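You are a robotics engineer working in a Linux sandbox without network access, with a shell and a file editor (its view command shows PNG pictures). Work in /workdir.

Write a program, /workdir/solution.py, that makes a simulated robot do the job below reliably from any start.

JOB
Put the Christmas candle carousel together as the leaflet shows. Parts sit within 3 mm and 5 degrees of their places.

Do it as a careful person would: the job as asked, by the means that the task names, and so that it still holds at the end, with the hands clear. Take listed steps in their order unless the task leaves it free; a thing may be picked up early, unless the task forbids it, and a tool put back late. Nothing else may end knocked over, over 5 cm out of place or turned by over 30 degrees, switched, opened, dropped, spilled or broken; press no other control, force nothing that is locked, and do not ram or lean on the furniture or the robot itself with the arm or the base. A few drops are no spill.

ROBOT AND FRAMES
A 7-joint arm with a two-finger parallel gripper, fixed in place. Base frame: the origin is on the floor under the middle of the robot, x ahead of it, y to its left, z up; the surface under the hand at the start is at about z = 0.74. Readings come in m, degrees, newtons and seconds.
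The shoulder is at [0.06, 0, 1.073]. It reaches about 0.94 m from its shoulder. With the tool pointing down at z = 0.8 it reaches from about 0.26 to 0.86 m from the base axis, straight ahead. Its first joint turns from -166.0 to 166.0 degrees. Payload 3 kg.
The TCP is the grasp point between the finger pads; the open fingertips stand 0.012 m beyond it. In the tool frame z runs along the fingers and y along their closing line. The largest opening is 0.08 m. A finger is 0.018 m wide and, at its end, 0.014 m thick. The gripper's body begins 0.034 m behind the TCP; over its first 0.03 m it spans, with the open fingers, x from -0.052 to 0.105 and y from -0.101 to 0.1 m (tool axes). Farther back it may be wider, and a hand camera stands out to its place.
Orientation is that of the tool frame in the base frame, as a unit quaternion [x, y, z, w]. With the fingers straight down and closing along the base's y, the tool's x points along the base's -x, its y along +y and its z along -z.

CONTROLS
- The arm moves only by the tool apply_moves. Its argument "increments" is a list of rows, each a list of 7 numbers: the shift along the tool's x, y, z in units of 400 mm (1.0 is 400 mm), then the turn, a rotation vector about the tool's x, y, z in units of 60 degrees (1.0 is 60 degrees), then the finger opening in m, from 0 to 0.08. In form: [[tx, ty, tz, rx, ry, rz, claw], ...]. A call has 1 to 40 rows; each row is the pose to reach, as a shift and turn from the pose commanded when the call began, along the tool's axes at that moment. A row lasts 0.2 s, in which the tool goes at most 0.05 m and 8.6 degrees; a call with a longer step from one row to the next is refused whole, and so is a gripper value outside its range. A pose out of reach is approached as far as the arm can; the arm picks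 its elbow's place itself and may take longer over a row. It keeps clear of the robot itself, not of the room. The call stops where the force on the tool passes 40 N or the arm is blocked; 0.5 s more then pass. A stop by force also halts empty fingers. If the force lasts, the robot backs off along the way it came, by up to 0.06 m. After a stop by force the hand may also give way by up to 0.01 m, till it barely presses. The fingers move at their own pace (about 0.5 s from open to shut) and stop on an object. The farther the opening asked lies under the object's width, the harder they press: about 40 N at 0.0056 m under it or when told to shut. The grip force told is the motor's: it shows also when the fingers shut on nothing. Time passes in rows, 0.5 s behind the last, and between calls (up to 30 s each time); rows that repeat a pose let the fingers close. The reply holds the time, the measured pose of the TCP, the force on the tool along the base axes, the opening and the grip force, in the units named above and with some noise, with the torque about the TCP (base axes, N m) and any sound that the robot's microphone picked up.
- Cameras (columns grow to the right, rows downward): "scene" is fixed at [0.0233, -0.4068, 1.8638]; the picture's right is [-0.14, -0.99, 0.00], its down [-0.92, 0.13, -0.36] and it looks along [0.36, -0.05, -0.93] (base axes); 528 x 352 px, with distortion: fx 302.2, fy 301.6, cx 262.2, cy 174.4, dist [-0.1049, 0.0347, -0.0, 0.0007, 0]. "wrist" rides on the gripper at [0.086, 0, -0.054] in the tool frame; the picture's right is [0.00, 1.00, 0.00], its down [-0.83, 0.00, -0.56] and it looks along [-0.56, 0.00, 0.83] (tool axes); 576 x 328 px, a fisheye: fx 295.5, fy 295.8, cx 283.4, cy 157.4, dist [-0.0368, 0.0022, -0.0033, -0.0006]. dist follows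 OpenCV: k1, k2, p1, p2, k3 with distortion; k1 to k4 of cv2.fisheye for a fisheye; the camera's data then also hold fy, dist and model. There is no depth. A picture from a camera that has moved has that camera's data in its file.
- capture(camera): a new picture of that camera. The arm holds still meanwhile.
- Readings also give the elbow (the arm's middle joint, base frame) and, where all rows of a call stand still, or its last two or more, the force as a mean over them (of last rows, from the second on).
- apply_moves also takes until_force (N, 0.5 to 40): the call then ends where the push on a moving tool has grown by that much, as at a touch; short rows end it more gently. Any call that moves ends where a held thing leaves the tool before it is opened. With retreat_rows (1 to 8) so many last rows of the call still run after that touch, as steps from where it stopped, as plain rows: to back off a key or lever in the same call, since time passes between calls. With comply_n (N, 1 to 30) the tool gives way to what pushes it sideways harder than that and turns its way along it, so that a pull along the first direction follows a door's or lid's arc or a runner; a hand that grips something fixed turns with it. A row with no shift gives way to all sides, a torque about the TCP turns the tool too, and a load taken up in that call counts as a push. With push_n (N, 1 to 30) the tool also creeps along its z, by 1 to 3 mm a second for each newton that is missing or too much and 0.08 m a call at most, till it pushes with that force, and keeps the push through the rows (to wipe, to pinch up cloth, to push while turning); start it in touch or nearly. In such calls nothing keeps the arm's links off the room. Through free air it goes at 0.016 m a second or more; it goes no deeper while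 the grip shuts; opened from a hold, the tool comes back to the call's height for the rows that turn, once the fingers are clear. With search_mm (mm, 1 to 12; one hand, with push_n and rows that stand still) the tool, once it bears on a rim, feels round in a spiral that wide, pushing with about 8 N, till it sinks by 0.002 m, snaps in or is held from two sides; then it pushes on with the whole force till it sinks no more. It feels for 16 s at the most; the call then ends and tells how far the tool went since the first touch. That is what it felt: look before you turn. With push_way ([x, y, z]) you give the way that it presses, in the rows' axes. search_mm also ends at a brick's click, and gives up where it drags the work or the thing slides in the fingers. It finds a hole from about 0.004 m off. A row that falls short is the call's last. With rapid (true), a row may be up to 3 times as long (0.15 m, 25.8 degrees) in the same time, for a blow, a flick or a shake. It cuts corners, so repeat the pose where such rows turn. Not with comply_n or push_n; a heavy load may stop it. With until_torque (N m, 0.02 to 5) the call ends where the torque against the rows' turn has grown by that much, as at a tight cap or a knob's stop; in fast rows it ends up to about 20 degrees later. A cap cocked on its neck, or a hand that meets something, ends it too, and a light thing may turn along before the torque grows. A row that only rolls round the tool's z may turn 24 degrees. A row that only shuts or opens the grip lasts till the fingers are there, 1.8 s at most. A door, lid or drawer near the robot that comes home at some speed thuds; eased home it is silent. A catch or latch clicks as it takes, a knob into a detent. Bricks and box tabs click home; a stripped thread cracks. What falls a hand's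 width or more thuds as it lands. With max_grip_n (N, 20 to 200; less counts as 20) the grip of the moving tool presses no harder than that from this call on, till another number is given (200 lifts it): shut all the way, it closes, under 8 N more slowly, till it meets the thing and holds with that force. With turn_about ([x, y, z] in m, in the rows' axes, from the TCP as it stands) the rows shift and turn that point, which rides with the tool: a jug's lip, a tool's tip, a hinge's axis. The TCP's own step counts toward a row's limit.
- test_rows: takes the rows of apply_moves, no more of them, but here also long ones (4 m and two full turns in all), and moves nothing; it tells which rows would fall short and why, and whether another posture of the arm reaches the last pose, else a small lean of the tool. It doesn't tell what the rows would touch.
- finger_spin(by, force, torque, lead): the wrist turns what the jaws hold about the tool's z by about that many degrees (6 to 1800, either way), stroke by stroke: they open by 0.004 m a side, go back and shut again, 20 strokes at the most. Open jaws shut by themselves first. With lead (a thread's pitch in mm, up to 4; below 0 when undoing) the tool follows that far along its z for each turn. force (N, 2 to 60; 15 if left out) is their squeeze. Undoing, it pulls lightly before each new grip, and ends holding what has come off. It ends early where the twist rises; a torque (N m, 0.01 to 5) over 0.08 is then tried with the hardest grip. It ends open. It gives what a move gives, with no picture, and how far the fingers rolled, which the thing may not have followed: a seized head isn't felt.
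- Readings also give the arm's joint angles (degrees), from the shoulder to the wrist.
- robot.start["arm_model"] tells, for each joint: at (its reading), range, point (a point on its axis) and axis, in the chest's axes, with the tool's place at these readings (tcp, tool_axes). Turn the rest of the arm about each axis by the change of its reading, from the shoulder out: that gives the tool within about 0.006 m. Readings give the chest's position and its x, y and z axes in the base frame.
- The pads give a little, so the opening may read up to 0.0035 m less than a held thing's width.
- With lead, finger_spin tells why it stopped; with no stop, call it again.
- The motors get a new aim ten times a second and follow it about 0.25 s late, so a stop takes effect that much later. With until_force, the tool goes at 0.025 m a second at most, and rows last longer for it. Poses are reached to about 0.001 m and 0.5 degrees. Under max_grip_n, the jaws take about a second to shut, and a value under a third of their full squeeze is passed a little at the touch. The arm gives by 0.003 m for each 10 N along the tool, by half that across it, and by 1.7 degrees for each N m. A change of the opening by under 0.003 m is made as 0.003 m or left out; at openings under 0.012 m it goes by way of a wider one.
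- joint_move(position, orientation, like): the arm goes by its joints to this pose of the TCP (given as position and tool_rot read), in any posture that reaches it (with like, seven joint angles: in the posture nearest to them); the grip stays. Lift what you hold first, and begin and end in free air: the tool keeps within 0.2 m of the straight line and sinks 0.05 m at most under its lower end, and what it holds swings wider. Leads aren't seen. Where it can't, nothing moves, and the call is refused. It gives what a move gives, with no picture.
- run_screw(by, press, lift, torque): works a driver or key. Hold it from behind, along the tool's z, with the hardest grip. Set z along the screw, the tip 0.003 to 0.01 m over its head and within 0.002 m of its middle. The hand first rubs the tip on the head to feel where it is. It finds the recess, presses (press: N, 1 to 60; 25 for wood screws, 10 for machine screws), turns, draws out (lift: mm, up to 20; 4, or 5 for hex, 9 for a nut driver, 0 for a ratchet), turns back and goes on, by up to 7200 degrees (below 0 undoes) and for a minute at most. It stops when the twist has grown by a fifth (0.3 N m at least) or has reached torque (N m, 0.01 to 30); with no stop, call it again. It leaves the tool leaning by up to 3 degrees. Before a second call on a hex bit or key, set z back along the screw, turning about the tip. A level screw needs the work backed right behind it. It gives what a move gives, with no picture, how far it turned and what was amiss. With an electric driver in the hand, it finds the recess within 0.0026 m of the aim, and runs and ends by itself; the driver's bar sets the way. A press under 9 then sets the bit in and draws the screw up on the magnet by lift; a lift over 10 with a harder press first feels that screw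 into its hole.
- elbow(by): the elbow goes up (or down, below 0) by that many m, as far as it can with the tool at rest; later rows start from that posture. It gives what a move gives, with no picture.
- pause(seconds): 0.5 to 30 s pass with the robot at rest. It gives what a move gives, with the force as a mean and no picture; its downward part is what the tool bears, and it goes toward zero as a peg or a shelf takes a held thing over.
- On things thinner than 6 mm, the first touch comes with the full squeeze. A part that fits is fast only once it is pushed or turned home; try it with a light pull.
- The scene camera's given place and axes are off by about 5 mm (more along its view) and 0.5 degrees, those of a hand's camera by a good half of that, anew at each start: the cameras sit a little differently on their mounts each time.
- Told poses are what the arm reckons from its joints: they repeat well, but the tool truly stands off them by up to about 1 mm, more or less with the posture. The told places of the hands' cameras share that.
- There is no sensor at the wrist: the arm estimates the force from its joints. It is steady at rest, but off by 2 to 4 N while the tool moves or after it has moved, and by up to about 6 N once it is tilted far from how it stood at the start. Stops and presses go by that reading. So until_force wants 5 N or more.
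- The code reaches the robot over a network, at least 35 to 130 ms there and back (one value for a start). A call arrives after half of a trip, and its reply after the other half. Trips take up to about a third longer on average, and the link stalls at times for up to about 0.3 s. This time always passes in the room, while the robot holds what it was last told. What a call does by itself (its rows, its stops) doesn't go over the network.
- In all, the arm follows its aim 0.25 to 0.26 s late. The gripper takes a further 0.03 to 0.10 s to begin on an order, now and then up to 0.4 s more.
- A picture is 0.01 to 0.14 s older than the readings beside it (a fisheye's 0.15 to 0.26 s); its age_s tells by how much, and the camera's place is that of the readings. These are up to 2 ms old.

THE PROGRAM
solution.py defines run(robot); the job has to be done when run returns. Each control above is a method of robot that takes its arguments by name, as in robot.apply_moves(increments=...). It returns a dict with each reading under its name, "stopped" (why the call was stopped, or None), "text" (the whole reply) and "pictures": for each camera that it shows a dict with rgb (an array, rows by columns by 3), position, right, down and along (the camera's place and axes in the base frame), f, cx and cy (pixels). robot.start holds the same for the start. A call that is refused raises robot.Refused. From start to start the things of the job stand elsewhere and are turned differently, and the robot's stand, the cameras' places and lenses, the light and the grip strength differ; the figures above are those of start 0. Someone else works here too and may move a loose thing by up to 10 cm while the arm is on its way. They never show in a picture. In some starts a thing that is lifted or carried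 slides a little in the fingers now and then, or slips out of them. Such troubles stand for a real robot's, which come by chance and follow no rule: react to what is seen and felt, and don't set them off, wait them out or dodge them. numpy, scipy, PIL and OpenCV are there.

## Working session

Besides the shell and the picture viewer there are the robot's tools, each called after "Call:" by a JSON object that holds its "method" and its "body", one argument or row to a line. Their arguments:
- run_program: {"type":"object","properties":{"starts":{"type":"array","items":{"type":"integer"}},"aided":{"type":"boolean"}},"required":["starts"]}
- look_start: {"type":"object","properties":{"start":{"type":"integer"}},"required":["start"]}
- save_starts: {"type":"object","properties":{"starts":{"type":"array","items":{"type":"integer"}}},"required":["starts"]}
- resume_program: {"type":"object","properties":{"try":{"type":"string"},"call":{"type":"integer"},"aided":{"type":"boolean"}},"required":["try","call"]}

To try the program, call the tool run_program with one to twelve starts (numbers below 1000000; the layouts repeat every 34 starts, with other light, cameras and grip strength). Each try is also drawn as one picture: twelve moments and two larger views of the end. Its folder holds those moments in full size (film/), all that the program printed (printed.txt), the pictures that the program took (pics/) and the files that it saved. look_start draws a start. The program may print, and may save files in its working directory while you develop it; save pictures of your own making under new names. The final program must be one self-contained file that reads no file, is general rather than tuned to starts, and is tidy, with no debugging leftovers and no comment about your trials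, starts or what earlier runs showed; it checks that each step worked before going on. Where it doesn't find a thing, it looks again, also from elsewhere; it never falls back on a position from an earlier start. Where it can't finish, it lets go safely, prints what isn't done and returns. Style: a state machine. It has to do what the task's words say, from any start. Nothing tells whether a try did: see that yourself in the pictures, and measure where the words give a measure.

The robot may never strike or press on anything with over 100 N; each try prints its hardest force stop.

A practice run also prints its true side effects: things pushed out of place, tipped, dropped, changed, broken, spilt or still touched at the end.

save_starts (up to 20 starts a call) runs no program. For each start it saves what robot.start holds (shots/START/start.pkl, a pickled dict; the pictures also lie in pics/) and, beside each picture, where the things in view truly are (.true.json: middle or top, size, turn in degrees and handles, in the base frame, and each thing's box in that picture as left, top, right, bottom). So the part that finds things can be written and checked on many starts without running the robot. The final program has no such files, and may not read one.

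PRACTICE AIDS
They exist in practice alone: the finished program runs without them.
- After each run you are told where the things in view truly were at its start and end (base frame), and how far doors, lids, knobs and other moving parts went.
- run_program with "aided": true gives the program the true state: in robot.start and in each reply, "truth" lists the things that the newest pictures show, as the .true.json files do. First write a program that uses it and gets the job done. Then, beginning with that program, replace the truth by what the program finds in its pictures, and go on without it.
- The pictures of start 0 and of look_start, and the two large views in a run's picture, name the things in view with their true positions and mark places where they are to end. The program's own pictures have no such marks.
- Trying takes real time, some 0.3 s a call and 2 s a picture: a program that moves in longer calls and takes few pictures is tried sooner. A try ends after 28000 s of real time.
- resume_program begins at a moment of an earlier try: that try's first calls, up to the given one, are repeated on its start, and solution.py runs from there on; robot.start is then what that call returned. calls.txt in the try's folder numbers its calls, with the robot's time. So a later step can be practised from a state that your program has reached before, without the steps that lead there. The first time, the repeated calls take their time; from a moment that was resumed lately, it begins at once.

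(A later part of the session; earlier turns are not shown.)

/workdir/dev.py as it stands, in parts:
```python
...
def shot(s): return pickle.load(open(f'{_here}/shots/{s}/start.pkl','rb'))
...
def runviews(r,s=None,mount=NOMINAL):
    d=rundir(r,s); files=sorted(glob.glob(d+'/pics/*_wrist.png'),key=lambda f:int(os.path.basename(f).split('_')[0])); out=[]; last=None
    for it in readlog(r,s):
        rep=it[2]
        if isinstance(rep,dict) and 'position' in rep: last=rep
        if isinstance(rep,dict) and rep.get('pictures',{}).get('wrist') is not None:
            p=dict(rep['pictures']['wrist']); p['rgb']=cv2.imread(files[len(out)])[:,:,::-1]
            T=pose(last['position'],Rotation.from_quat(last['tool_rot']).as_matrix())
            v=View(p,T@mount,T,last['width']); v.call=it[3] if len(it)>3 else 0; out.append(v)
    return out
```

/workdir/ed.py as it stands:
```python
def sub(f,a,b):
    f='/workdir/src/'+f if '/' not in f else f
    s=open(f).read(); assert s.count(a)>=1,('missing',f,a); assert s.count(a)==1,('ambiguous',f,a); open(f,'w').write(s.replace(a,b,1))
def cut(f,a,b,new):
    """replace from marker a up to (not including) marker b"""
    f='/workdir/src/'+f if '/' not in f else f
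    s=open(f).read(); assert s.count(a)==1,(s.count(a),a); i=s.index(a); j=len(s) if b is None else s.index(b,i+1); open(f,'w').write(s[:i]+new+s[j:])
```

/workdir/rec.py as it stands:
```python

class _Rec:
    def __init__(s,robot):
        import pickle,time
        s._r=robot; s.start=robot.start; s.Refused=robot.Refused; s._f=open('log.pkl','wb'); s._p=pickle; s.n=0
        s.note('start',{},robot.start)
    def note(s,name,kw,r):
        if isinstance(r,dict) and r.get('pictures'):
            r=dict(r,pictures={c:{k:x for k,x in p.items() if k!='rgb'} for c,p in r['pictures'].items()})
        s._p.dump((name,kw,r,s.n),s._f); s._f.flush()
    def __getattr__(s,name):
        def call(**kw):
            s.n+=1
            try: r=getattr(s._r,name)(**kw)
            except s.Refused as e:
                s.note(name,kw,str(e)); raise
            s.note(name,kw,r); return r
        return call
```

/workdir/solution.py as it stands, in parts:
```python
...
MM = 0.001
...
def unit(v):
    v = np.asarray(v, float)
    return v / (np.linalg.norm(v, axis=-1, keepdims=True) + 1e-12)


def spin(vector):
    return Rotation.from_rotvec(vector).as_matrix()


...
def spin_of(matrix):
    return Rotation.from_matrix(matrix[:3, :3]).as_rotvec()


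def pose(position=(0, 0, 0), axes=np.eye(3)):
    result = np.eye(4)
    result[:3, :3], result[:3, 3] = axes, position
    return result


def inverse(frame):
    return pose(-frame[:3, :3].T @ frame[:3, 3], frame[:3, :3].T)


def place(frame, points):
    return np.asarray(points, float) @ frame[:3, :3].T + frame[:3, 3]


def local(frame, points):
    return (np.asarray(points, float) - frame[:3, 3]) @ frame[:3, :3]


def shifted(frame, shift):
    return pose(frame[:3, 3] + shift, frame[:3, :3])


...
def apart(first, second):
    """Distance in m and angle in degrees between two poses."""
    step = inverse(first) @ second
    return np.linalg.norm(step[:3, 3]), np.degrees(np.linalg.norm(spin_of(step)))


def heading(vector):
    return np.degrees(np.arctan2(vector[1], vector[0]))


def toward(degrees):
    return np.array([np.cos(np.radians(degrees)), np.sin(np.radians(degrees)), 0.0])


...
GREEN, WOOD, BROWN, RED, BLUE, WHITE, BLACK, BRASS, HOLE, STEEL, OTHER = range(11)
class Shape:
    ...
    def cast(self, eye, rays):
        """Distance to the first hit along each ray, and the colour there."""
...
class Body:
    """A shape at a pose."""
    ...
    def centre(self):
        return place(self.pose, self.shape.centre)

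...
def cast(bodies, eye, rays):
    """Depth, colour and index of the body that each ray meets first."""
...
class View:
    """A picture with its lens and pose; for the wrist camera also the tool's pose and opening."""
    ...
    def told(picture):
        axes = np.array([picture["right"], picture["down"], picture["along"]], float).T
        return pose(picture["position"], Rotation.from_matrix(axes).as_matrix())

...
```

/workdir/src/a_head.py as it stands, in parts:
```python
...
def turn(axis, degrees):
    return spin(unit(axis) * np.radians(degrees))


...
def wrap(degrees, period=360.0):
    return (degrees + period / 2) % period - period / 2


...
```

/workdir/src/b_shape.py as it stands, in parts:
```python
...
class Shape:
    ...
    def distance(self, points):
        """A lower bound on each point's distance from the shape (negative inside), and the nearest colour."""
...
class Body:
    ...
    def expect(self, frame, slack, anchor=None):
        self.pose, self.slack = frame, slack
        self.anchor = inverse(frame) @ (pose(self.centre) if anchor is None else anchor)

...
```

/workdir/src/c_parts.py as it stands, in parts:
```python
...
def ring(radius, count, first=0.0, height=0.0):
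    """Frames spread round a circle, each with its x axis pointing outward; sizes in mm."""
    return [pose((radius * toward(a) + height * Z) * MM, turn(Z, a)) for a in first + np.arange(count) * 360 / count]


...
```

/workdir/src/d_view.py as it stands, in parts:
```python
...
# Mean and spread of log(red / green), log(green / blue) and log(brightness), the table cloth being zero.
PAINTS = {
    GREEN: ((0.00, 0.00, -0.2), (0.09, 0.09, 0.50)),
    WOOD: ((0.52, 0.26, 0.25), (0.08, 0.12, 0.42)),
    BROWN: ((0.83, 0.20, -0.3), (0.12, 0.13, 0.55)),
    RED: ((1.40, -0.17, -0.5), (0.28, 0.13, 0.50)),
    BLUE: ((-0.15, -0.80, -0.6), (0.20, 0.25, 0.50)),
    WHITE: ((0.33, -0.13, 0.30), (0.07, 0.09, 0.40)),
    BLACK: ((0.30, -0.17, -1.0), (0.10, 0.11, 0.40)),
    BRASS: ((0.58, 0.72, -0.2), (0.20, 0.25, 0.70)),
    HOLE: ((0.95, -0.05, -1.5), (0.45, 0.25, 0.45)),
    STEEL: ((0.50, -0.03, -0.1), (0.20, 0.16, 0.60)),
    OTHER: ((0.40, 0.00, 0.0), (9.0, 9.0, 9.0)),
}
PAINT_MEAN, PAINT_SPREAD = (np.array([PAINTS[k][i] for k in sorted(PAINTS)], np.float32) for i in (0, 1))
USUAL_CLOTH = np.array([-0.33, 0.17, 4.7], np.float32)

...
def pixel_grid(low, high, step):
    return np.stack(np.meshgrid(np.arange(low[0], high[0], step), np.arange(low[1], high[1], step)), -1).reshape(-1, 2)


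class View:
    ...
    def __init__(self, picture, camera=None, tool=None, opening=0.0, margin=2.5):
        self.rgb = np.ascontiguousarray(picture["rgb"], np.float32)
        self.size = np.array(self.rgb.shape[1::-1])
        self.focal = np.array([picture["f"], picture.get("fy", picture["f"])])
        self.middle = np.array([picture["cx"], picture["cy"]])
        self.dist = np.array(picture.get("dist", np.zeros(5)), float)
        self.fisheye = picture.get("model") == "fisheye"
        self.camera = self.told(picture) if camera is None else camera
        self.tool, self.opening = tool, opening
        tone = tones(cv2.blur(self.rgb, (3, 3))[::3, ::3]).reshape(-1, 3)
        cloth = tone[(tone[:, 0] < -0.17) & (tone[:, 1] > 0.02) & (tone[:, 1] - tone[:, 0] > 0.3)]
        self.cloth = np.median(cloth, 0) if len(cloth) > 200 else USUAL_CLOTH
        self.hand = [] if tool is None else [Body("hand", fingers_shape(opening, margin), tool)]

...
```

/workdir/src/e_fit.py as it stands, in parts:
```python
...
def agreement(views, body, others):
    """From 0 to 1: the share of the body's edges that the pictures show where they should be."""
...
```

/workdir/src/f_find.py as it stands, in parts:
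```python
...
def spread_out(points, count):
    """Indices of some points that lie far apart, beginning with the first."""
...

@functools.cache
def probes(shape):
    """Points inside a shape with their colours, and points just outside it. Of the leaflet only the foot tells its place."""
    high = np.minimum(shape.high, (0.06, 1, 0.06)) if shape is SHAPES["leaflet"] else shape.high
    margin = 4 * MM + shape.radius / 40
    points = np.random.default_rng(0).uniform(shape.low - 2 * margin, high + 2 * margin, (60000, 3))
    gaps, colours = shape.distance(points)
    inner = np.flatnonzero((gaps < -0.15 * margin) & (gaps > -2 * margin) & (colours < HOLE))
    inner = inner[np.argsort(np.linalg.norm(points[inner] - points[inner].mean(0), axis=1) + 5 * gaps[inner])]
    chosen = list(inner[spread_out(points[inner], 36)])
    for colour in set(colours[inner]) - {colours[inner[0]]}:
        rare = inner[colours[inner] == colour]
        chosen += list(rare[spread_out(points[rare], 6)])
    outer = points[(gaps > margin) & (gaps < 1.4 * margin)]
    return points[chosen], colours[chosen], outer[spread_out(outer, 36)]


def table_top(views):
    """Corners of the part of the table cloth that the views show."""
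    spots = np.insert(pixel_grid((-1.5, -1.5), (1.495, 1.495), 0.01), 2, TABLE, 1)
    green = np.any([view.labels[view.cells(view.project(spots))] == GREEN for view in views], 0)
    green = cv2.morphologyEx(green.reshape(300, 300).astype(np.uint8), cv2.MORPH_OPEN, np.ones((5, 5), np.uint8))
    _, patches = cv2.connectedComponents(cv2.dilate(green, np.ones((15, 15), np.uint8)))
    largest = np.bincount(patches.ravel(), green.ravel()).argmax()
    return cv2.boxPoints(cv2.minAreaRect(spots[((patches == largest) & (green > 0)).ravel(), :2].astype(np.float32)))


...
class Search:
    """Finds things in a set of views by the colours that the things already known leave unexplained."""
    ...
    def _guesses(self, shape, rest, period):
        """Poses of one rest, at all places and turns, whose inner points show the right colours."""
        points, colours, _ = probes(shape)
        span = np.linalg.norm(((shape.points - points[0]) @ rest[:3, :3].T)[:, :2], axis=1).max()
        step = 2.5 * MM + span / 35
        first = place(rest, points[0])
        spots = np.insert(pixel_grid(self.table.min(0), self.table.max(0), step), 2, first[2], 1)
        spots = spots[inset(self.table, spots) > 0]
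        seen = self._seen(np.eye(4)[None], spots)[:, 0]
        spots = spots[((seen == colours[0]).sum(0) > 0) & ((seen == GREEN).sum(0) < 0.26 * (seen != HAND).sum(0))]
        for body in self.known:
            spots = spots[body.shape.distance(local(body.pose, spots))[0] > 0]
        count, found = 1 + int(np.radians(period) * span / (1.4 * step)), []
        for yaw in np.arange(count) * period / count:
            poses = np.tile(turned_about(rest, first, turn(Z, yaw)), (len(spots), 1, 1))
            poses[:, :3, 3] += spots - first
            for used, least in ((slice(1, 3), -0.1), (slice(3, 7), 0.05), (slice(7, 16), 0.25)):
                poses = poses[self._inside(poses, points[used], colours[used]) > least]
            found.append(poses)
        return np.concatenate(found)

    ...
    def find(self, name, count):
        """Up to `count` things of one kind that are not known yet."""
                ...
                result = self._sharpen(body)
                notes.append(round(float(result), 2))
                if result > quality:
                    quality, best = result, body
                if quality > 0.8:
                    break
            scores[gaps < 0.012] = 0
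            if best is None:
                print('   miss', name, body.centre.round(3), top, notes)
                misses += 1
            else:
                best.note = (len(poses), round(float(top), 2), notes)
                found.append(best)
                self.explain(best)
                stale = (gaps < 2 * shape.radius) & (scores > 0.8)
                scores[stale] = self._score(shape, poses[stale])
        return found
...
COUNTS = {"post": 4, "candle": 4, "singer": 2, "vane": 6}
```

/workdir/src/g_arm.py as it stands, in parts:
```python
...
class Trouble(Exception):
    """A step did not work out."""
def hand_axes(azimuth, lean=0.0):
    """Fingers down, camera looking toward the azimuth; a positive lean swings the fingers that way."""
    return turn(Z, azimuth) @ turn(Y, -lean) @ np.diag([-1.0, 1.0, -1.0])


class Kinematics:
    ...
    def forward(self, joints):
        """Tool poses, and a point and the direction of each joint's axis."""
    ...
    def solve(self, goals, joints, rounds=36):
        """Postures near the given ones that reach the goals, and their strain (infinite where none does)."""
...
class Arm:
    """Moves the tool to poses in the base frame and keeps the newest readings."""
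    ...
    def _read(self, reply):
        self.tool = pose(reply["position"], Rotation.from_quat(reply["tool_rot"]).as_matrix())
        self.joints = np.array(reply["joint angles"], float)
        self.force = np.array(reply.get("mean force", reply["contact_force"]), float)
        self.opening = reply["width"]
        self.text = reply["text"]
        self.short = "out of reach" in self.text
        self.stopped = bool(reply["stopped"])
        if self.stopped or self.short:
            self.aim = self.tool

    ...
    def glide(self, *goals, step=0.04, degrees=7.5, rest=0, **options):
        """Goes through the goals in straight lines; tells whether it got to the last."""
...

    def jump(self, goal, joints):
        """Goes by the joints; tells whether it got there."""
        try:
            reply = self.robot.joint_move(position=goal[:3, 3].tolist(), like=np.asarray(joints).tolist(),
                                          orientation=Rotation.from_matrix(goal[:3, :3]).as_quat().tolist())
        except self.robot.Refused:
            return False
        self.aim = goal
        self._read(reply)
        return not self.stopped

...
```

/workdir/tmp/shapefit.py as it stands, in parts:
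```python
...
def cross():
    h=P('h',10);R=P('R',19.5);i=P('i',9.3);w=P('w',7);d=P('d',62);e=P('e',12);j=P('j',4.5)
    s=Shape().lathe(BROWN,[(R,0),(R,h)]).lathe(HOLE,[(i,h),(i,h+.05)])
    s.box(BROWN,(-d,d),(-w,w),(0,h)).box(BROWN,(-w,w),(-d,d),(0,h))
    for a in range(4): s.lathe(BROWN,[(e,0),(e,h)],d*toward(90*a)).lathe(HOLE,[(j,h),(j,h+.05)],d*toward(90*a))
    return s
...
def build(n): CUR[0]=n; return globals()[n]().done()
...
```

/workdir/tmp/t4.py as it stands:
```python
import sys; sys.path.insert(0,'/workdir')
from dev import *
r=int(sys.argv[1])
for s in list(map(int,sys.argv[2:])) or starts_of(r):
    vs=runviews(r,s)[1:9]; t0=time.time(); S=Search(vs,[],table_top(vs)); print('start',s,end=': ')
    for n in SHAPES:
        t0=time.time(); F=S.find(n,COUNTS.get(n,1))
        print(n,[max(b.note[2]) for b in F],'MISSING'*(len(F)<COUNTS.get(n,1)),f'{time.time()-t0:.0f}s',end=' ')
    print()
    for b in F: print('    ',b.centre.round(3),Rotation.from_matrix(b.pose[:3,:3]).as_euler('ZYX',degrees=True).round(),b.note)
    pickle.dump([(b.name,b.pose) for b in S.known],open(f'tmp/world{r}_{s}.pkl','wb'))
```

```bash
cd /workdir && python3 - <<'E'
from ed import *
cut('d_view.py','PAINTS = {','PAINT_MEAN,','''PAINTS = {
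    GREEN: ((0.02, 0.00, -0.2), (0.08, 0.07, 0.45)),
    WOOD: ((0.42, 0.19, 0.22), (0.06, 0.09, 0.38)),
    BROWN: ((0.71, 0.13, -0.2), (0.10, 0.11, 0.50)),
    RED: ((1.30, -0.09, -0.4), (0.26, 0.11, 0.50)),
    BLUE: ((-0.15, -0.62, -0.6), (0.15, 0.18, 0.45)),
    WHITE: ((0.25, -0.10, 0.30), (0.05, 0.07, 0.35)),
    BLACK: ((0.23, -0.14, -0.8), (0.07, 0.07, 0.45)),
    BRASS: ((0.52, 0.66, -0.2), (0.15, 0.28, 0.65)),
    HOLE: ((0.95, 0.00, -1.3), (0.60, 0.25, 0.50)),
    STEEL: ((0.35, -0.02, -0.1), (0.15, 0.16, 0.60)),
    OTHER: ((0.40, 0.00, 0.0), (9.0, 9.0, 9.0)),
}
''')
sub('d_view.py','[-0.33, 0.17, 4.7]','[-0.26, 0.15, 4.7]')
sub('d_view.py','(tone[:, 0] < -0.17) & (tone[:, 1] > 0.02) & (tone[:, 1] - tone[:, 0] > 0.3)','(tone[:, 0] < -0.1) & (tone[:, 1] > 0.02) & (tone[:, 1] - tone[:, 0] > 0.27)')
cut('f_find.py','@functools.cache','def table_top','''@functools.cache
def probes(shape):
    """Points inside a shape with their colours, and points just outside it."""
    if shape is SHAPES["leaflet"]:
        rim = [(0, 0), (0, -1), (0, 1)] + [(0, y) for y in np.linspace(-0.9, 0.9, 12)] + list(itertools.product(np.linspace(0.02, 0.1, 6), (-1, 1)))
        inner, outer = (np.array([(up + gap) * turn(Y, -60)[:, 0] + y * (0.211 - gap) * Y for up, y in rim]) for gap in (0.008, -0.012))
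        return inner, np.full(len(rim), WHITE), outer
    margin = 4 * MM + shape.radius / 40
    points = np.random.default_rng(0).uniform(shape.low - 2 * margin, shape.high + 2 * margin, (60000, 3))
    gaps, colours = shape.distance(points)
    inner = np.flatnonzero((gaps < -0.15 * margin) & (colours < HOLE))
    inner = inner[np.argsort(np.linalg.norm(points[inner] - points[inner].mean(0), axis=1) + 5 * gaps[inner])]
    chosen = list(inner[spread_out(points[inner], 36)])
    for colour in set(colours[inner]) - {colours[inner[0]]}:
        rare = inner[colours[inner] == colour]
        chosen += list(rare[spread_out(points[rare], 6)])
    outer = points[(gaps > margin) & (gaps < 1.4 * margin)]
    return points[chosen], colours[chosen], outer[spread_out(outer, 36)]


''')
sub('f_find.py','(slice(3, 7), 0.05), (slice(7, 16), 0.25))','(slice(3, 7), 0.1), (slice(0, 16), 0.36))')
E
timeout 550 python3 tmp/t4.py 11 | grep -v '^     '
```

```text
start 0: leaflet [0.91]  1s base [0.65]  0s vane rack [0.88]  0s post rack [0.75]  0s turntable [0.7]  0s hub [0.92]  0s cross [0.89]  0s post [0.77, 0.74, 0.72, 0.7]  1s candle [0.82, 0.78, 0.74, 0.76]  1s singer [0.87, 0.79]  0s snowman [0.78]  0s vane [0.91, 0.93, 0.91, 0.92, 0.9, 0.47]  3s 
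start 1: leaflet [0.63]  1s base [0.49]  0s vane rack [0.61]  0s post rack [0.56]  0s turntable [0.74]  0s hub [0.67]  0s cross [0.73]  0s post [0.68, 0.56, 0.59, 0.65]  1s candle [0.53, 0.68, 0.68, 0.67]  1s singer [0.6, 0.51]  0s snowman [0.72]  0s vane [0.73, 0.74, 0.64, 0.65, 0.79, 0.85]  3s 
start 2: leaflet [0.91]  1s base [0.8]  0s vane rack [0.68]  0s post rack [0.76]  0s turntable [0.66]  0s hub [0.96]  0s cross [0.91]  0s post [0.81, 0.83, 0.8, 0.82]  1s candle [0.81, 0.84, 0.88, 0.89]  0s singer [0.92, 0.87]  0s snowman [0.93]  0s vane [0.78, 0.92, 0.83, 0.87, 0.84, 0.82]  4s 
start 3: leaflet [0.73]  1s base [0.55]  0s vane rack [0.66]  0s post rack [0.58]  0s turntable [0.67]  0s hub [0.65]  0s cross [0.72]  0s post [0.62, 0.7, 0.63, 0.72]  1s candle [0.72, 0.7, 0.69, 0.68]  1s singer [0.78, 0.62]  0s snowman [0.61]  0s vane [0.88, 0.71, 0.77, 0.68, 0.82, 0.8]  6s 
start 5: leaflet [0.85]  1s base [0.75]  0s vane rack [0.74]  0s post rack [0.7]  0s turntable [0.87]  0s hub [0.87]  0s cross [0.8]  0s post [0.82, 0.82, 0.8, 0.78]  1s candle [0.79, 0.84, 0.82, 0.86]  1s singer [0.84, 0.85]  0s snowman [0.75]  0s vane [0.83, 0.85, 0.83, 0.77, 0.86, 0.88]  3s 
start 8: leaflet [0.67]  1s base [0.73]  0s vane rack [0.83]  0s post rack [0.75]  0s turntable [0.82]  0s hub [0.94]  0s cross [0.92]  0s post [0.82, 0.81, 0.85, 0.87]  1s candle [0.87, 0.9, 0.89, 0.88]  0s singer [0.94, 0.9]  0s snowman [0.83]  0s vane [0.84, 0.91, 0.9, 0.89, 0.93, 0.88]  2s 
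start 15: leaflet [0.58]  1s base [0.69]  0s vane rack [0.81]  0s post rack [0.72]  0s turntable [0.83]  0s hub [0.8]  0s cross [0.84]  0s post [0.76, 0.72, 0.76, 0.72]  1s candle [0.82, 0.81, 0.79, 0.83]  0s singer [0.82, 0.86]  0s snowman [0.82]  0s vane [0.78, 0.79, 0.82, 0.84, 0.86, 0.66]  2s 
start 25: leaflet [0.77]  1s base [0.72]  0s vane rack [0.79]  0s post rack [0.7]  0s turntable [0.81]  0s hub [0.88]  0s cross [0.84]  0s post [0.82, 0.73, 0.77, 0.79]  1s candle [0.82, 0.83, 0.88, 0.86]  0s singer [0.87, 0.91]  0s snowman [0.79]  0s vane [0.87, 0.9, 0.87, 0.93, 0.91, 0.92]  2s 
```

```bash
cd /workdir && cat > src/h_plan.py <<'E'
# ---------------------------------------------------------------- planning

# One step of the leaflet: parts, what takes them, their seats on it, how deep they go on, and the turns that a seat allows.
Step = namedtuple("Step", "names carrier seats depth period")
STEPS = (
    Step(("turntable",), "base", ring(0, 1, 15, 22), 52.2 * MM, 30),
    Step(("singer", "snowman"), "turntable", ring(30, 3, 0, 6), 9.4 * MM, 15),
    Step(("post",), "base", ring(62, 4, 0, 18), 15.6 * MM, 15),
    Step(("cross",), "base", ring(0, 1, 0, 123.2), 13.8 * MM, 90),
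    Step(("candle",), "base", ring(83, 4, 45, 20.2), 12.6 * MM, 15),
    Step(("hub",), "turntable", ring(0, 1, 30, 133.7), 15.3 * MM, 60),
    Step(("vane",), "hub", ring(17.5, 6, 0, 23), 16.1 * MM, 360),
)

# The tool's pose in the part's frame before and after the fingers shut, the part's width there, and a price.
Grip = namedtuple("Grip", "before after width cost")
Plan = namedtuple("Plan", "part grip pick_joints seat goal goal_joints")
PLAY = 10 * MM


def grips(spot, width, cost, azimuths=range(0, 360, 15), leans=(0, 15, -15, 30, -30, 45), frames=(np.eye(4),), rolls=(0,)):
    """Grips at a spot (mm) in each frame; `rolls` are angles about its x axis that the shutting fingers put right."""
    result = []
    for frame, azimuth, lean, roll in itertools.product(frames, azimuths, leans, rolls):
        tool = pose(turn(Z, azimuth) @ spot * MM, hand_axes(azimuth, lean))
        result.append(Grip(frame @ pose(axes=turn(X, roll)) @ tool, frame @ tool, width * MM, cost + (lean / 35) ** 2 + (roll / 16) ** 2))
    return result


BLOCK = pose((24 * MM, 0, 6.8 * MM))
GRIPS = {
    "turntable": grips((0, 0, 122), 16, 0),
    "singer": grips((0, 0, 44), 15, 0),
    "snowman": grips((0, 0, 38), 17.6, 0),
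    "post": grips((0, 0, 97), 17.6, 0),
    "cross": grips((0, 0, 14), 13, 0, (0,), (0,), ring(38, 4)) + grips((0, 0, 16), 13, 1.5, (0, 180), (0, 15, -15), ring(38, 4)),
    "candle": grips((0, 0, 55), 13.6, 0),
    "hub": grips((0, 0, 17), 53.8, 0),
    "vane": [grip for height, azimuth in itertools.product((7, 9), (0, 180))
             for grip in grips((0, 0, height), 11.6, (height - 7) / 4 + azimuth / 120, (azimuth,), (0, 10, -10, 22, -22, 35), (BLOCK,),
                               (0, 7, -7, 14, -14, 19, 25, 30))],
}


def skin(xs, ys, zs, spacing):
    """Points on the faces of a box; sizes in mm."""
    grid = np.stack(np.meshgrid(*(np.linspace(a, b, 2 + int(abs(b - a) / spacing)) for a, b in (xs, ys, zs))), -1)
    outer = np.ones(grid.shape[:3], bool)
    outer[1:-1, 1:-1, 1:-1] = False
    return grid[outer] * MM


FINGER_POINTS = np.vstack([skin((-9, 9), (0, 14), (-10, 12), 6), skin((-10, 10), (6, 20), (-20, -14), 7), skin((-10, 10), (10, 27), (-34, -25), 7)])
HAND_POINTS = np.vstack([skin((-21, 21), (-101, 101), (-60, -34), 9), skin((-31, 31), (-102, 102), (-100, -68), 12),
                         skin((-52, -20), (-16, 16), (-82, -46), 9), skin((72, 106), (-15, 15), (-90, -53), 9),
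                         skin((30, 72), (-15, 15), (-100, -78), 12), skin((-44, 44), (-90, 44), (-210, -106), 22)])
BALL_POINTS = unit(skin((-1, 1), (-1, 1), (-1, 1), 1.5))


class Relief:
    """The heights of all that stands on the table, grown sideways by each of several margins."""

    CELL, MARGINS, COSTS = 2 * MM, np.array([2, 4, 8, 20]) * MM, np.array([np.inf, 3.0, 1.0, 0.25, 0.0])

    def __init__(self, bodies, table):
        self.corner = table.min(0) - 0.05
        heights = np.full(((table.max(0) + 0.05 - self.corner) / self.CELL).astype(int), TABLE, np.float32)
        self.maps = [heights]
        for body in bodies:
            points = place(body.pose, body.shape.points)
            low, high = np.transpose(self.cells(np.array([points.min(0), points.max(0)])))
            cells, eye = pixel_grid(low, high + 1, 1), body.centre + 100 * Z
            rays = unit(np.insert(self.corner + cells * self.CELL, 2, TABLE, 1) - eye)
            heights[tuple(cells.T)] = np.maximum(heights[tuple(cells.T)], eye[2] + rays[:, 2] * cast([body], eye, rays)[0])
        self.maps = [cv2.dilate(heights, cv2.getStructuringElement(cv2.MORPH_ELLIPSE, (2 * round(margin / self.CELL) + 1,) * 2))
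                     for margin in self.MARGINS]

    def cells(self, points):
        cells = np.clip((points[..., :2] - self.corner) / self.CELL + 0.5, 0, np.array(self.maps[0].shape) - 1).astype(int)
        return cells[..., 0], cells[..., 1]

    def cost(self, points, headroom=1.0):
        """The price of each set of points for coming near things; `headroom` is the share of a margin needed above them."""
        cells = self.cells(points)
        return self.COSTS[sum((points[..., 2] - heights[cells]).min(-1) > max(MM, headroom * margin)
                              for heights, margin in zip(self.maps, self.MARGINS))]

    def arm_cost(self, kinematics, joints):
        _, points, axes = kinematics.forward(joints)
        elbow, wrist, last = points[:, 3], points[:, 5], points[:, 6] - 0.1 * axes[:, 6]
        centres = [last, wrist + 0.065 * axes[:, 5], wrist - 0.065 * axes[:, 5]] + [wrist + share * (elbow - wrist) for share in (0, 0.2, 0.4, 0.7)]
        return self.cost((np.stack(centres, 1)[:, :, None] + 0.07 * BALL_POINTS).reshape(len(joints), -1, 3))


def placed(tools, points):
    return points @ tools[:, :3, :3].transpose(0, 2, 1) + tools[:, None, :3, 3]


def finger_points(openings):
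    finger = FINGER_POINTS + np.reshape(openings, (-1, 1, 1)) / 2 * Y
    return np.concatenate([finger, finger * (1, -1, 1)], 1)


def way_out(tool):
    """The upward direction in the plane of the finger pads."""
    return unit(Z - tool[2, 1] * tool[:3, 1])


def rate(kinematics, relief, tools, openings):
    """The price and the posture for each tool pose."""
    _, first, back = np.unique(np.round(tools.reshape(-1, 16) + 0.1234567, 4), axis=0, return_index=True, return_inverse=True)
    tools, openings = tools[first], openings[first]
    costs, joints = np.full(len(tools), np.inf), np.zeros((len(tools), 7))
    for part in np.array_split(np.flatnonzero(tools[:, 2, 2] < -0.3), 1 + len(tools) // 300):
        costs[part] = (relief.cost(placed(tools[part], finger_points(openings[part])), 0)
                       + relief.cost(placed(tools[part], HAND_POINTS), 0.5))
    free = np.flatnonzero(np.isfinite(costs))
    if len(free):
        joints[free], strain = kinematics.postures(tools[free])
        costs[free] += strain + relief.arm_cost(kinematics, joints[free])
    return costs[back], joints[back]


def best_plan(kinematics, bodies, table, parts, goals):
    """The cheapest way to bring one of the parts to one of the goals, each a seat, a pose and a price."""
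    best, least, outcomes = None, np.inf, {}
    for part in parts:
        relief, choices = Relief([body for body in bodies if body is not part], table), GRIPS[part.name]
        before, after, widths, prices = map(np.array, zip(*choices))
        if part.name not in outcomes:
            tools = np.concatenate([goal @ after for _, goal, _ in goals])
            outcomes[part.name] = rate(kinematics, relief, tools, np.tile(widths + PLAY, len(goals)))
        goal_costs, goal_joints = outcomes[part.name]
        pick_costs, pick_joints = rate(kinematics, relief, part.pose @ before, widths + PLAY)
        costs = goal_costs.reshape(len(goals), -1) + pick_costs + prices + np.array([[price] for *_, price in goals])
        if costs.min() < least:
            (goal, grip), least = np.unravel_index(costs.argmin(), costs.shape), costs.min()
            best = Plan(part, choices[grip], pick_joints[grip], *goals[goal][:2], goal_joints[costs.argmin()])
    return best, least


def raised(kinematics, tool, height):
    """The pose above a tool pose, drawn in where the arm would not reach it."""
    rise = max(0, height - tool[2, 3])
    wrist = tool[:3, 3] + rise * Z - 0.207 * tool[:3, 2] - kinematics.shoulder
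    excess = max(0, np.linalg.norm(wrist) - 0.75) * (height > 1.0 and rise > 0)
    return shifted(tool, rise * Z - 1.1 * excess * unit(wrist * (1, 1, 0)))


def route(kinematics, relief, ends, postures, load):
    """Poses above both ends, and their postures, between which the joints swing clear of everything."""
    points = np.vstack([HAND_POINTS, finger_points(0.08)[0], finger_points(0.02)[0], load])
    for height in np.arange(TABLE + 0.12, TABLE + 0.5, 0.06):
        tops = [raised(kinematics, end, height) for end in ends]
        joints, strain = kinematics.solve(tops, postures)
        path = np.linspace(*joints, 50)
        sweep = placed(kinematics.forward(path)[0], points)
        if np.isfinite(strain).all() and not relief.cost(sweep, 2).any() and np.isfinite(relief.arm_cost(kinematics, path)).all():
            return tops, joints
    raise Trouble("the arm finds no clear way")


E
cat > src/i_job.py <<'E'
# ---------------------------------------------------------------- the job

class Job:
    """A state machine: each state is a method that returns the next one."""

    def __init__(self, robot):
        self.robot, self.arm = robot, Arm(robot)
        self.kinematics = self.arm.kinematics
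        self.mount = inverse(self.arm.tool) @ View.told(robot.start["pictures"]["wrist"])
        self.calibrated = False
        self.table, self.bodies = None, []
        self.seated = {}
        self.step = self.plan = self.held = None
        self.troubles = 0

    def run(self):
        state = self.survey
        while state:
            try:
                state = state()
            except (Trouble, self.robot.Refused) as trouble:
                print(f"{state.__name__}: {trouble}")
                state = self.recover

    # ---- helpers

    def named(self, *names):
        return [body for body in self.bodies if body.name in names]

    def look(self):
        self.arm.rest()
        picture = self.robot.capture(camera="wrist")["pictures"]["wrist"]
        return View(picture, self.arm.tool @ self.mount, self.arm.tool, self.arm.opening, 1.5 if self.calibrated else 4)

    def overlook(self, point, yaw=0):
        """A view of a point on the table from high above."""
        shoulder = self.kinematics.shoulder
        bearing, distance = heading(point[:2] - shoulder[:2]), np.linalg.norm(point[:2] - shoulder[:2])
        for limit in (0.56, 0.5, 0.44):
            radius = np.clip(distance, 0.44, limit) if yaw else np.clip(distance - 0.12, 0.33, limit)
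            axes = hand_axes(bearing + yaw, -20 if yaw else np.clip(np.degrees(np.arctan2(distance - radius, 0.39)) - 29, -22, 15))
            eye = shoulder * (1, 1, 0) + radius * toward(bearing) + (TABLE + 0.39) * Z
            tool = pose(eye - axes @ self.mount[:3, 3], axes)
            joints, strain = self.kinematics.postures([tool])
            if np.isfinite(strain[0]):
                break
        self.arm.move(raised(self.kinematics, self.arm.aim, TABLE + 0.33))
        self.arm.jump(tool, joints[0])
        return self.look()

    def travel(self, goal, joints):
        part = self.plan.part
        load = np.zeros((0, 3)) if self.held is None else place(self.held, part.shape.points[::5])
        relief = Relief([body for body in self.bodies if self.held is None or body is not part], self.table)
        tops, postures = route(self.kinematics, relief, [self.arm.aim, goal], [self.arm.joints, joints], load)
        self.arm.move(tops[0])
        self.arm.jump(tops[1], postures[1])
        self.arm.move(goal)

    def carry_along(self, carrier, before):
        for (step, _), body in self.seated.items():
            if STEPS[step].carrier == carrier.name:
                old, body.pose = body.pose, carrier.pose @ inverse(before) @ body.pose
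                self.carry_along(body, old)

    def locate(self, views, body, slack, reaches=(8, 4, 2)):
        """Fits a body that should be near its known pose; gives the agreement."""
        before = body.pose
        body.expect(before, slack)
        fit(views, [body], self.bodies, reaches)
        self.carry_along(body, before)
        result = agreement(views, body, self.bodies)
        log("locate", body.name, (body.centre - place(before, body.shape.centre)) / MM, np.degrees(spin_of(body.pose @ inverse(before))), result)
        return result

    def measure_hold(self, view):
        part = self.plan.part
        part.expect(view.tool @ self.held, (1.5, 1.5, 1, 2, 2, 2), view.tool)
        fit([view], [part], self.bodies, (10, 5, 3, 2))
        held = inverse(view.tool) @ part.pose
        result = agreement([view], part, self.bodies)
        log("hold", (held @ inverse(self.held))[:3, 3] / MM, np.degrees(spin_of(held @ inverse(self.held))), result, 'foot', (held - self.held)[:3, 3] / MM)
        self.held = held

    def target(self):
        """The tool's pose with the held part in its seat."""
        return self.named(self.step.carrier)[0].pose @ self.plan.goal @ inverse(self.held)

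    # ---- states

    def survey(self):
        views = []
        if self.table is None:
            scene = View(self.robot.start["pictures"]["scene"])
            middle = table_top([scene]).mean(0) - self.kinematics.shoulder[:2]
            views.append(self.overlook(self.kinematics.shoulder[:2] + 0.48 * unit(middle)))
            self.table = table_top([scene] + views)
        middle = self.table.mean(0)
        along = unit(max(np.diff(self.table, axis=0), key=np.linalg.norm))
        back = along[::-1] * (1, -1) * np.sign(along[::-1] * (1, -1) @ middle)
        front = middle + back * ((self.table - middle) @ back).min()
        left = back[::-1] * (-1, 1)
        for side, depth, yaw in ((0.3, 0.14, 0), (0.42, 0.38, 0), (0.14, 0.38, 0), (-0.14, 0.38, 0), (-0.42, 0.38, 0),
                                 (-0.3, 0.14, 0), (-0.1, 0.22, -85), (0.1, 0.22, 85)):
            views.append(self.overlook(front + side * left + depth * back, yaw))
        self.table = table_top(views)
        for _ in range(2):
            search = Search(views, [], self.table)
            for name in SHAPES:
                search.find(name, COUNTS.get(name, 1))
            self.bodies = search.known
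            self.mount = self.mount @ fit(views, self.named("base", *GRIPS), self.bodies, (5, 3, 2), (4, 4, 4, 0.5, 0.5, 0.5))
        self.calibrated = True
        log("survey", len(self.bodies), self.mount[:3, 3] / MM, min(agreement(views, b, self.bodies) for b in self.bodies))
        return self.choose

    def choose(self):
        for number, self.step in enumerate(STEPS):
            seats = [(number, seat) for seat in range(len(self.step.seats)) if (number, seat) not in self.seated]
            if seats:
                break
        else:
            return None
        carrier = self.named(self.step.carrier)[0]
        parts = [body for body in self.named(*self.step.names) if body not in self.seated.values()]
        goals = [(seat, carrier.pose @ self.step.seats[seat[1]] @ frame, 0) for seat in seats for frame in ring(0, 360 // self.step.period)]
        plan, cost = best_plan(self.kinematics, self.bodies, self.table, parts, goals)
        if plan is None:
            print("no plan", self.step.names)
            return None
        self.plan = plan._replace(goal=inverse(carrier.pose) @ plan.goal)
        log("PLAN", plan.part.name, plan.part.centre, cost, plan.grip.after[:3, 3] / MM, 'lean', np.degrees(np.arcsin(-plan.grip.after[2, 0])), 'roll', apart(plan.grip.before, plan.grip.after)[1], plan.pick_joints.round(), plan.goal_joints.round())
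        return self.pick

    def pick(self):
        part, grip = self.plan.part, self.plan.grip
        tool = part.pose @ grip.before
        self.arm.fingers(grip.width + PLAY)
        self.travel(shifted(tool, 0.06 * way_out(tool)), self.plan.pick_joints)
        views = [self.look()]
        slack = (3, 3, 1.5, 4, 3, 3) if part.name == "vane" else (3, 3, 1, 0.3, 0.3, 4)
        if self.locate(views, part, slack) < 0.5:
            raise Trouble(f"the {part.name} is not where it was")
        if not self.arm.glide(part.pose @ grip.before, step=0.01, until_force=10):
            raise Trouble("the hand met something")
        views.append(self.look())
        if self.locate(views, part, slack, (5, 3, 2)) < 0.5:
            raise Trouble(f"the {part.name} is not where it was")
        self.arm.fingers(0, 4)
        offset = inverse(self.arm.tool) @ part.pose @ grip.before
        log("grasp", self.arm.opening / MM, offset[:3, 3] / MM, np.degrees(spin_of(offset)), self.arm.force)
        self.held = pose(offset[:3, 3] * (1, 0, 1), spin(spin_of(offset) * Y)) @ inverse(grip.after)
        self.arm.glide(shifted(self.arm.aim, 0.03 * Z), step=0.01)
        log("lift", self.arm.opening / MM, self.arm.force, self.arm.stopped)
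        return self.insert

    def insert(self):
        step, part, carrier = self.step, self.plan.part, self.named(self.step.carrier)[0]
        self.travel(shifted(self.target(), (step.depth + 0.045) * Z), self.plan.goal_joints)
        views = []
        for height in (0.007, 0.0025):
            views.append(self.look())
            self.measure_hold(views[-1])
            if self.locate(views, carrier, (3, 3, 1, 0.2, 0.2, 4)) < 0.4:
                raise Trouble(f"the {carrier.name} is not where it was")
            goal = shifted(self.target(), (step.depth + height) * Z)
            self.arm.move(shifted(goal, (self.arm.aim[2, 3] - goal[2, 3]) * Z), goal, step=0.01, rest=1)
            log("miss", (self.arm.tool - goal)[:3, 3] / MM, self.arm.force)
        def where(tag):
            log(tag, (self.arm.tool - self.target())[:3, 3] / MM, self.arm.force, self.arm.stopped, [l for l in self.arm.text.split('\n') if 'sound' in l.lower() or 'heard' in l.lower()])
            return (self.arm.tool - self.target())[2, 3]
        self.arm.glide(shifted(self.target(), -0.003 * Z), step=0.002, until_force=7)
        h = where("down")
        if h > step.depth - 0.003:
            self.arm.glide(self.arm.aim, rest=5, push_n=12, search_mm=2)
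            h = where("search")
        self.arm.glide(shifted(self.arm.aim, -(h + 0.008) * Z), step=0.002, until_force=20)
        where("press")
        self.measure_hold(self.look())
        where("held")
        self.arm.fingers(self.plan.grip.width + PLAY, 3)
        self.held = None
        self.arm.move(shifted(self.arm.aim, 0.05 * Z), step=0.02)
        seat = part.pose = carrier.pose @ self.plan.goal
        view = self.look()
        self.locate([view], part, (2, 2, 2, 2, 2, 4))
        self.locate([view], carrier, (3, 3, 1, 0.2, 0.2, 4))
        log("seated", local(carrier.pose @ self.plan.goal, part.position) / MM, np.degrees(spin_of(inverse(carrier.pose @ self.plan.goal) @ part.pose)))
        self.seated[self.plan.seat] = part
        return self.choose

    def recover(self):
        self.troubles += 1
        if self.troubles > 3 or self.held is not None:
            return None
        part = self.plan.part
        self.arm.move(shifted(self.arm.aim, 0.05 * way_out(self.arm.aim)))
        views = [self.overlook(part.centre + side * np.cross(Z, unit(part.centre * (1, 1, 0)))) for side in (-0.12, 0.12)]
        self.bodies.remove(part)
        self.bodies += Search(views, self.bodies, self.table).find(part.name, 1)
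        return self.choose


def run(robot):
    Job(robot).run()
E
python3 - <<'E'
from ed import *
cut('g_arm.py','    def jump(self',None,'''    def move(self, *goals, **options):
        """Like glide, through what should be free air."""
        if any(apart(self.aim, goal) > (1e-6, 0) for goal in goals) and not self.glide(*goals, **options):
            raise Trouble(self.stopped or "the pose is out of reach")

    def jump(self, goal, joints):
        """Goes by the joints, a long way in stages."""
        stages = np.linspace(self.joints, joints, 2 + int(np.abs((joints - self.joints) / (50, 60, 60, 80, 120, 90, 200)).max()))[1:]
        for tool, like in zip([*self.kinematics.forward(stages)[0][:-1], goal], stages):
            reply = self.robot.joint_move(position=tool[:3, 3].tolist(), like=like.tolist(),
                                          orientation=Rotation.from_matrix(tool[:3, :3]).as_quat().tolist())
            self.aim = tool
            self._read(reply)
            if self.stopped:
                raise Trouble(self.stopped)

    def rest(self):
        self._read(self.robot.pause(seconds=0.5))

    def fingers(self, opening, rest=1):
        self.claw = min(0.08, opening)
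        self.glide(self.aim, rest=rest)


''')
sub('g_arm.py','self.stopped = bool(reply["stopped"])','self.stopped = reply["stopped"]')
sub('f_find.py',"                print('   miss', name, body.centre.round(3), top, notes)","                log('   miss', name, body.centre, top, notes)")
E
cat > devtail.py <<'E'

_LOG=[None,None]
def log(*a):
    import time
    def f(x):
        if isinstance(x,np.ndarray): return '['+' '.join(f'{v:.3f}' if np.abs(x).max()<1.2 and 0.7<x.ravel()[-1] and x.size==3 else f'{v:.0f}' if x.size==7 else f'{v:.2f}' for v in x.ravel())+']'
        return f'{x:.2f}' if isinstance(x,(float,np.floating)) else str(x)
    s=' '.join(map(f,a))
    if _LOG[0] is None: print(s); return
    _LOG[0].write(f'{_LOG[1].n} {s}\n'); _LOG[0].flush()
E
cat > devrun.py <<'E'

def run(robot):
    import pickle,time,os,traceback,builtins
    global print
    r=_Rec(robot); _LOG[:]=open('notes.txt','w'),r; t0=time.time()
    def print(*a): builtins.print(*a); log('PRINT',*a)
    os.makedirs('states',exist_ok=True)
    if RESUME:
        saved=pickle.load(open(RESUME,'rb')); r.start=dict(robot.start,pictures=saved['pictures'],arm_model=saved['arm_model'])
    job=Job(r); first='survey'
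    def pack():
        d={k:v for k,v in job.__dict__.items() if k not in ('robot','arm','kinematics','bodies','seated','plan','step') and not callable(v)}
        idx=lambda b: job.bodies.index(b) if b in job.bodies else None
        return dict(d=d,bodies=[(b.name,b.pose) for b in job.bodies],seated={k:idx(b) for k,b in job.seated.items()},kin=job.kinematics.__dict__,aim=job.arm.aim,claw=job.arm.claw,
                    step=None if job.step is None else [s.names for s in STEPS].index(job.step.names),plan=None if job.plan is None else (idx(job.plan.part),tuple(job.plan.grip))+tuple(job.plan[2:]),
                    pictures={c:{k:x for k,x in p.items() if k!='rgb'} for c,p in r.start['pictures'].items()},arm_model=r.start['arm_model'])
    if RESUME:
        job.__dict__.update(saved['d']); job.bodies=[Body(n,SHAPES[n],p) for n,p in saved['bodies']]; job.seated={k:job.bodies[i] for k,i in saved['seated'].items()}
        job.kinematics.__dict__.update(saved['kin']); job.arm.aim=saved['aim']; job.arm.claw=saved['claw']; first=RESUME.split('/')[-1].split('_',1)[1][:-4]
        if saved['step'] is not None: job.step=STEPS[saved['step']]
        p=saved['plan']
        if p is not None and p[0] is not None: job.plan=Plan(job.bodies[p[0]],Grip(*p[1]),*p[2:])
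    def wrapped(name):
        inner=getattr(job,name)
        def state():
            pickle.dump(pack(),open(f'states/{r.n:04d}_{name}.pkl','wb'))
            if os.path.exists('/workdir/STOP'): return None
            return inner()
        state.__name__=name
        return state
    for name in STATES: setattr(job,name,wrapped(name))
    try: job.run(getattr(job,first))
    except Exception: print(traceback.format_exc()[-900:])
    print('seated',len(job.seated),'real',round(time.time()-t0),'cpu',round(time.process_time()))
E
cat > build.py <<'E'
"""python3 build.py [final | resume-state-file]"""
import sys,glob,re
src=''.join(open(f).read() for f in sorted(glob.glob('/workdir/src/[a-y]_*.py')))
arg=sys.argv[1] if len(sys.argv)>1 else None
if arg=='final':
    src=''.join(l for l in src.splitlines(True) if not re.match(r'\s*log\(',l) and '#dev' not in l)
else:
    states=re.findall(r'    def (\w+)\(self\)',src[src.index('    # ---- states'):])
    src+=open('/workdir/rec.py').read()+open('/workdir/devtail.py').read()+f'RESUME={("/workdir/"+arg) if arg else None!r}\nSTATES={states!r}\n'+open('/workdir/devrun.py').read()
open('/workdir/solution.py','w').write(src); compile(src,'s','exec'); print(len(src.splitlines()),'lines')
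E
echo "exec(open(_here+'/devtail.py').read())" >> dev.py
python3 - <<'E'
from ed import *
sub('i_job.py','''    def run(self):
        state = self.survey
''','''    def run(self, state):
''')
sub('i_job.py','''    Job(robot).run()''','''    job = Job(robot)
    job.run(job.survey)''')
E
python3 build.py
cat > tmp/t7.py <<'E'
import sys; sys.path.insert(0,'/workdir')
from dev import *
r=11
for s in (2,25):
    D,B=pickle.load(open(f'tmp/cal{r}_{s}.pkl','rb')); B=[Body(n,SHAPES[n],p) for n,p in pickle.load(open(f'tmp/world{r}_{s}.pkl','rb'))]
    class R: start=shot(s)
    j=Job(R); j.bodies=B; j.table=table_top(runviews(r,s)[1:9])
    while True:
        t=time.time()
        if j.choose() is None: break
        p=j.plan; pick=p.part.pose@p.grip.before; p.part.pose=j.named(j.step.carrier)[0].pose@p.goal; j.seated[p.seat]=p.part
        print('   ',round(time.time()-t,1),route(j.kinematics,Relief([b for b in B if b is not p.part],j.table),[pick,p.part.pose@p.grip.after],[p.pick_joints,p.goal_joints],place(inverse(p.grip.after),p.part.shape.points))[0][0][2,3].round(2),end=' ')
E
python3 tmp/t7.py
```

```text
1328 lines
PLAN turntable [0.674 0.263 0.814] 0.04 [0.00 0.00 122.00] lean -0.00 roll 0.00 [23 36 -0 99 -0 45 2] [50 10 0 138 -0 33 7]
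    0.2 0.98 PLAN singer [0.645 0.116 0.770] 2.51 [0.00 0.00 44.00] lean 45.00 roll 0.00 [11 63 0 62 1 100 -178] [47 45 1 90 3 89 -176]
    0.4 1.04 PLAN singer [0.488 0.044 0.771] 3.49 [0.00 0.00 44.00] lean 45.00 roll 0.00 [5 35 0 114 1 75 -179] [135 54 -62 143 6 14 94]Traceback (most recent call last):
  File "/workdir/tmp/t7.py", line 12, in <module>
    print('   ',round(time.time()-t,1),route(j.kinematics,Relief([b for b in B if b is not p.part],j.table),[pick,p.part.pose@p.grip.after],[p.pick_joints,p.goal_joints],place(inverse(p.grip.after),p.part.shape.points))[0][0][2,3].round(2),end=' ')
                                       ~~~~~^^^^^^^^^^^^^^^^^^^^^^^^^^^^^^^^^^^^^^^^^^^^^^^^^^^^^^^^^^^^^^^^^^^^^^^^^^^^^^^^^^^^^^^^^^^^^^^^^^^^^^^^^^^^^^^^^^^^^^^^^^^^^^^^^^^^^^^^^^^^^^^^^^^^^^^^^^^^^^^^^^^^^^^^^^^^^^^
  File "/workdir/src/h_plan.py", line 160, in route
    raise Trouble("the arm finds no clear way")
dev.Trouble: the arm finds no clear way
```

```bash
cd /workdir && python3 - <<'E'
from ed import *
sub('i_job.py','''        plan, cost = best_plan(''','''        if "turntable" in self.step.names:
            bearing = heading(self.kinematics.shoulder - carrier.position)
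            goals = [(seat, goal, (wrap(heading(goal[:3, 0]) - bearing, 120) / 10) ** 2) for seat, goal, _ in goals]
        plan, cost = best_plan(''')
sub('h_plan.py','grips((0, 0, 44), 15, 0)','grips((0, 0, 44), 15, 0, leans=(0, 20, 35, 40, 45))')
sub('h_plan.py','grips((0, 0, 38), 17.6, 0)','grips((0, 0, 38), 17.6, 0, leans=(0, 20, 35, 40, 45))')
E
python3 tmp/t7.py 2>&1 | cut -c1-190; python3 build.py
```

```text
PLAN turntable [0.674 0.263 0.814] 0.52 [0.00 0.00 122.00] lean -0.00 roll 0.00 [23 36 -0 99 -0 45 32] [50 10 0 138 -0 33 -23]
    0.2 0.98 PLAN singer [0.645 0.116 0.770] 1.97 [0.00 0.00 44.00] lean 40.00 roll 0.00 [7 56 2 74 7 89 -168] [29 32 8 116 31 62 -148]
    0.4 1.04 PLAN singer [0.488 0.044 0.771] 2.97 [0.00 0.00 44.00] lean 40.00 roll 0.00 [-5 31 4 123 16 65 -165] [34 41 27 103 -34 82 -188]
    0.3 1.04 PLAN snowman [0.315 0.236 0.768] 5.17 [0.00 0.00 38.00] lean 40.00 roll 0.00 [22 19 9 147 45 46 -162] [117 43 -50 154 13 -23 56]
Traceback (most recent call last):
  File "/workdir/tmp/t7.py", line 12, in <module>
    print('   ',round(time.time()-t,1),route(j.kinematics,Relief([b for b in B if b is not p.part],j.table),[pick,p.part.pose@p.grip.after],[p.pick_joints,p.goal_joints],place(inverse(p.grip
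                                       ~~~~~^^^^^^^^^^^^^^^^^^^^^^^^^^^^^^^^^^^^^^^^^^^^^^^^^^^^^^^^^^^^^^^^^^^^^^^^^^^^^^^^^^^^^^^^^^^^^^^^^^^^^^^^^^^^^^^^^^^^^^^^^^^^^^^^^^^^^^^^^^^^^^^^^^
  File "/workdir/src/h_plan.py", line 160, in route
    raise Trouble("the arm finds no clear way")
dev.Trouble: the arm finds no clear way
1331 lines
```

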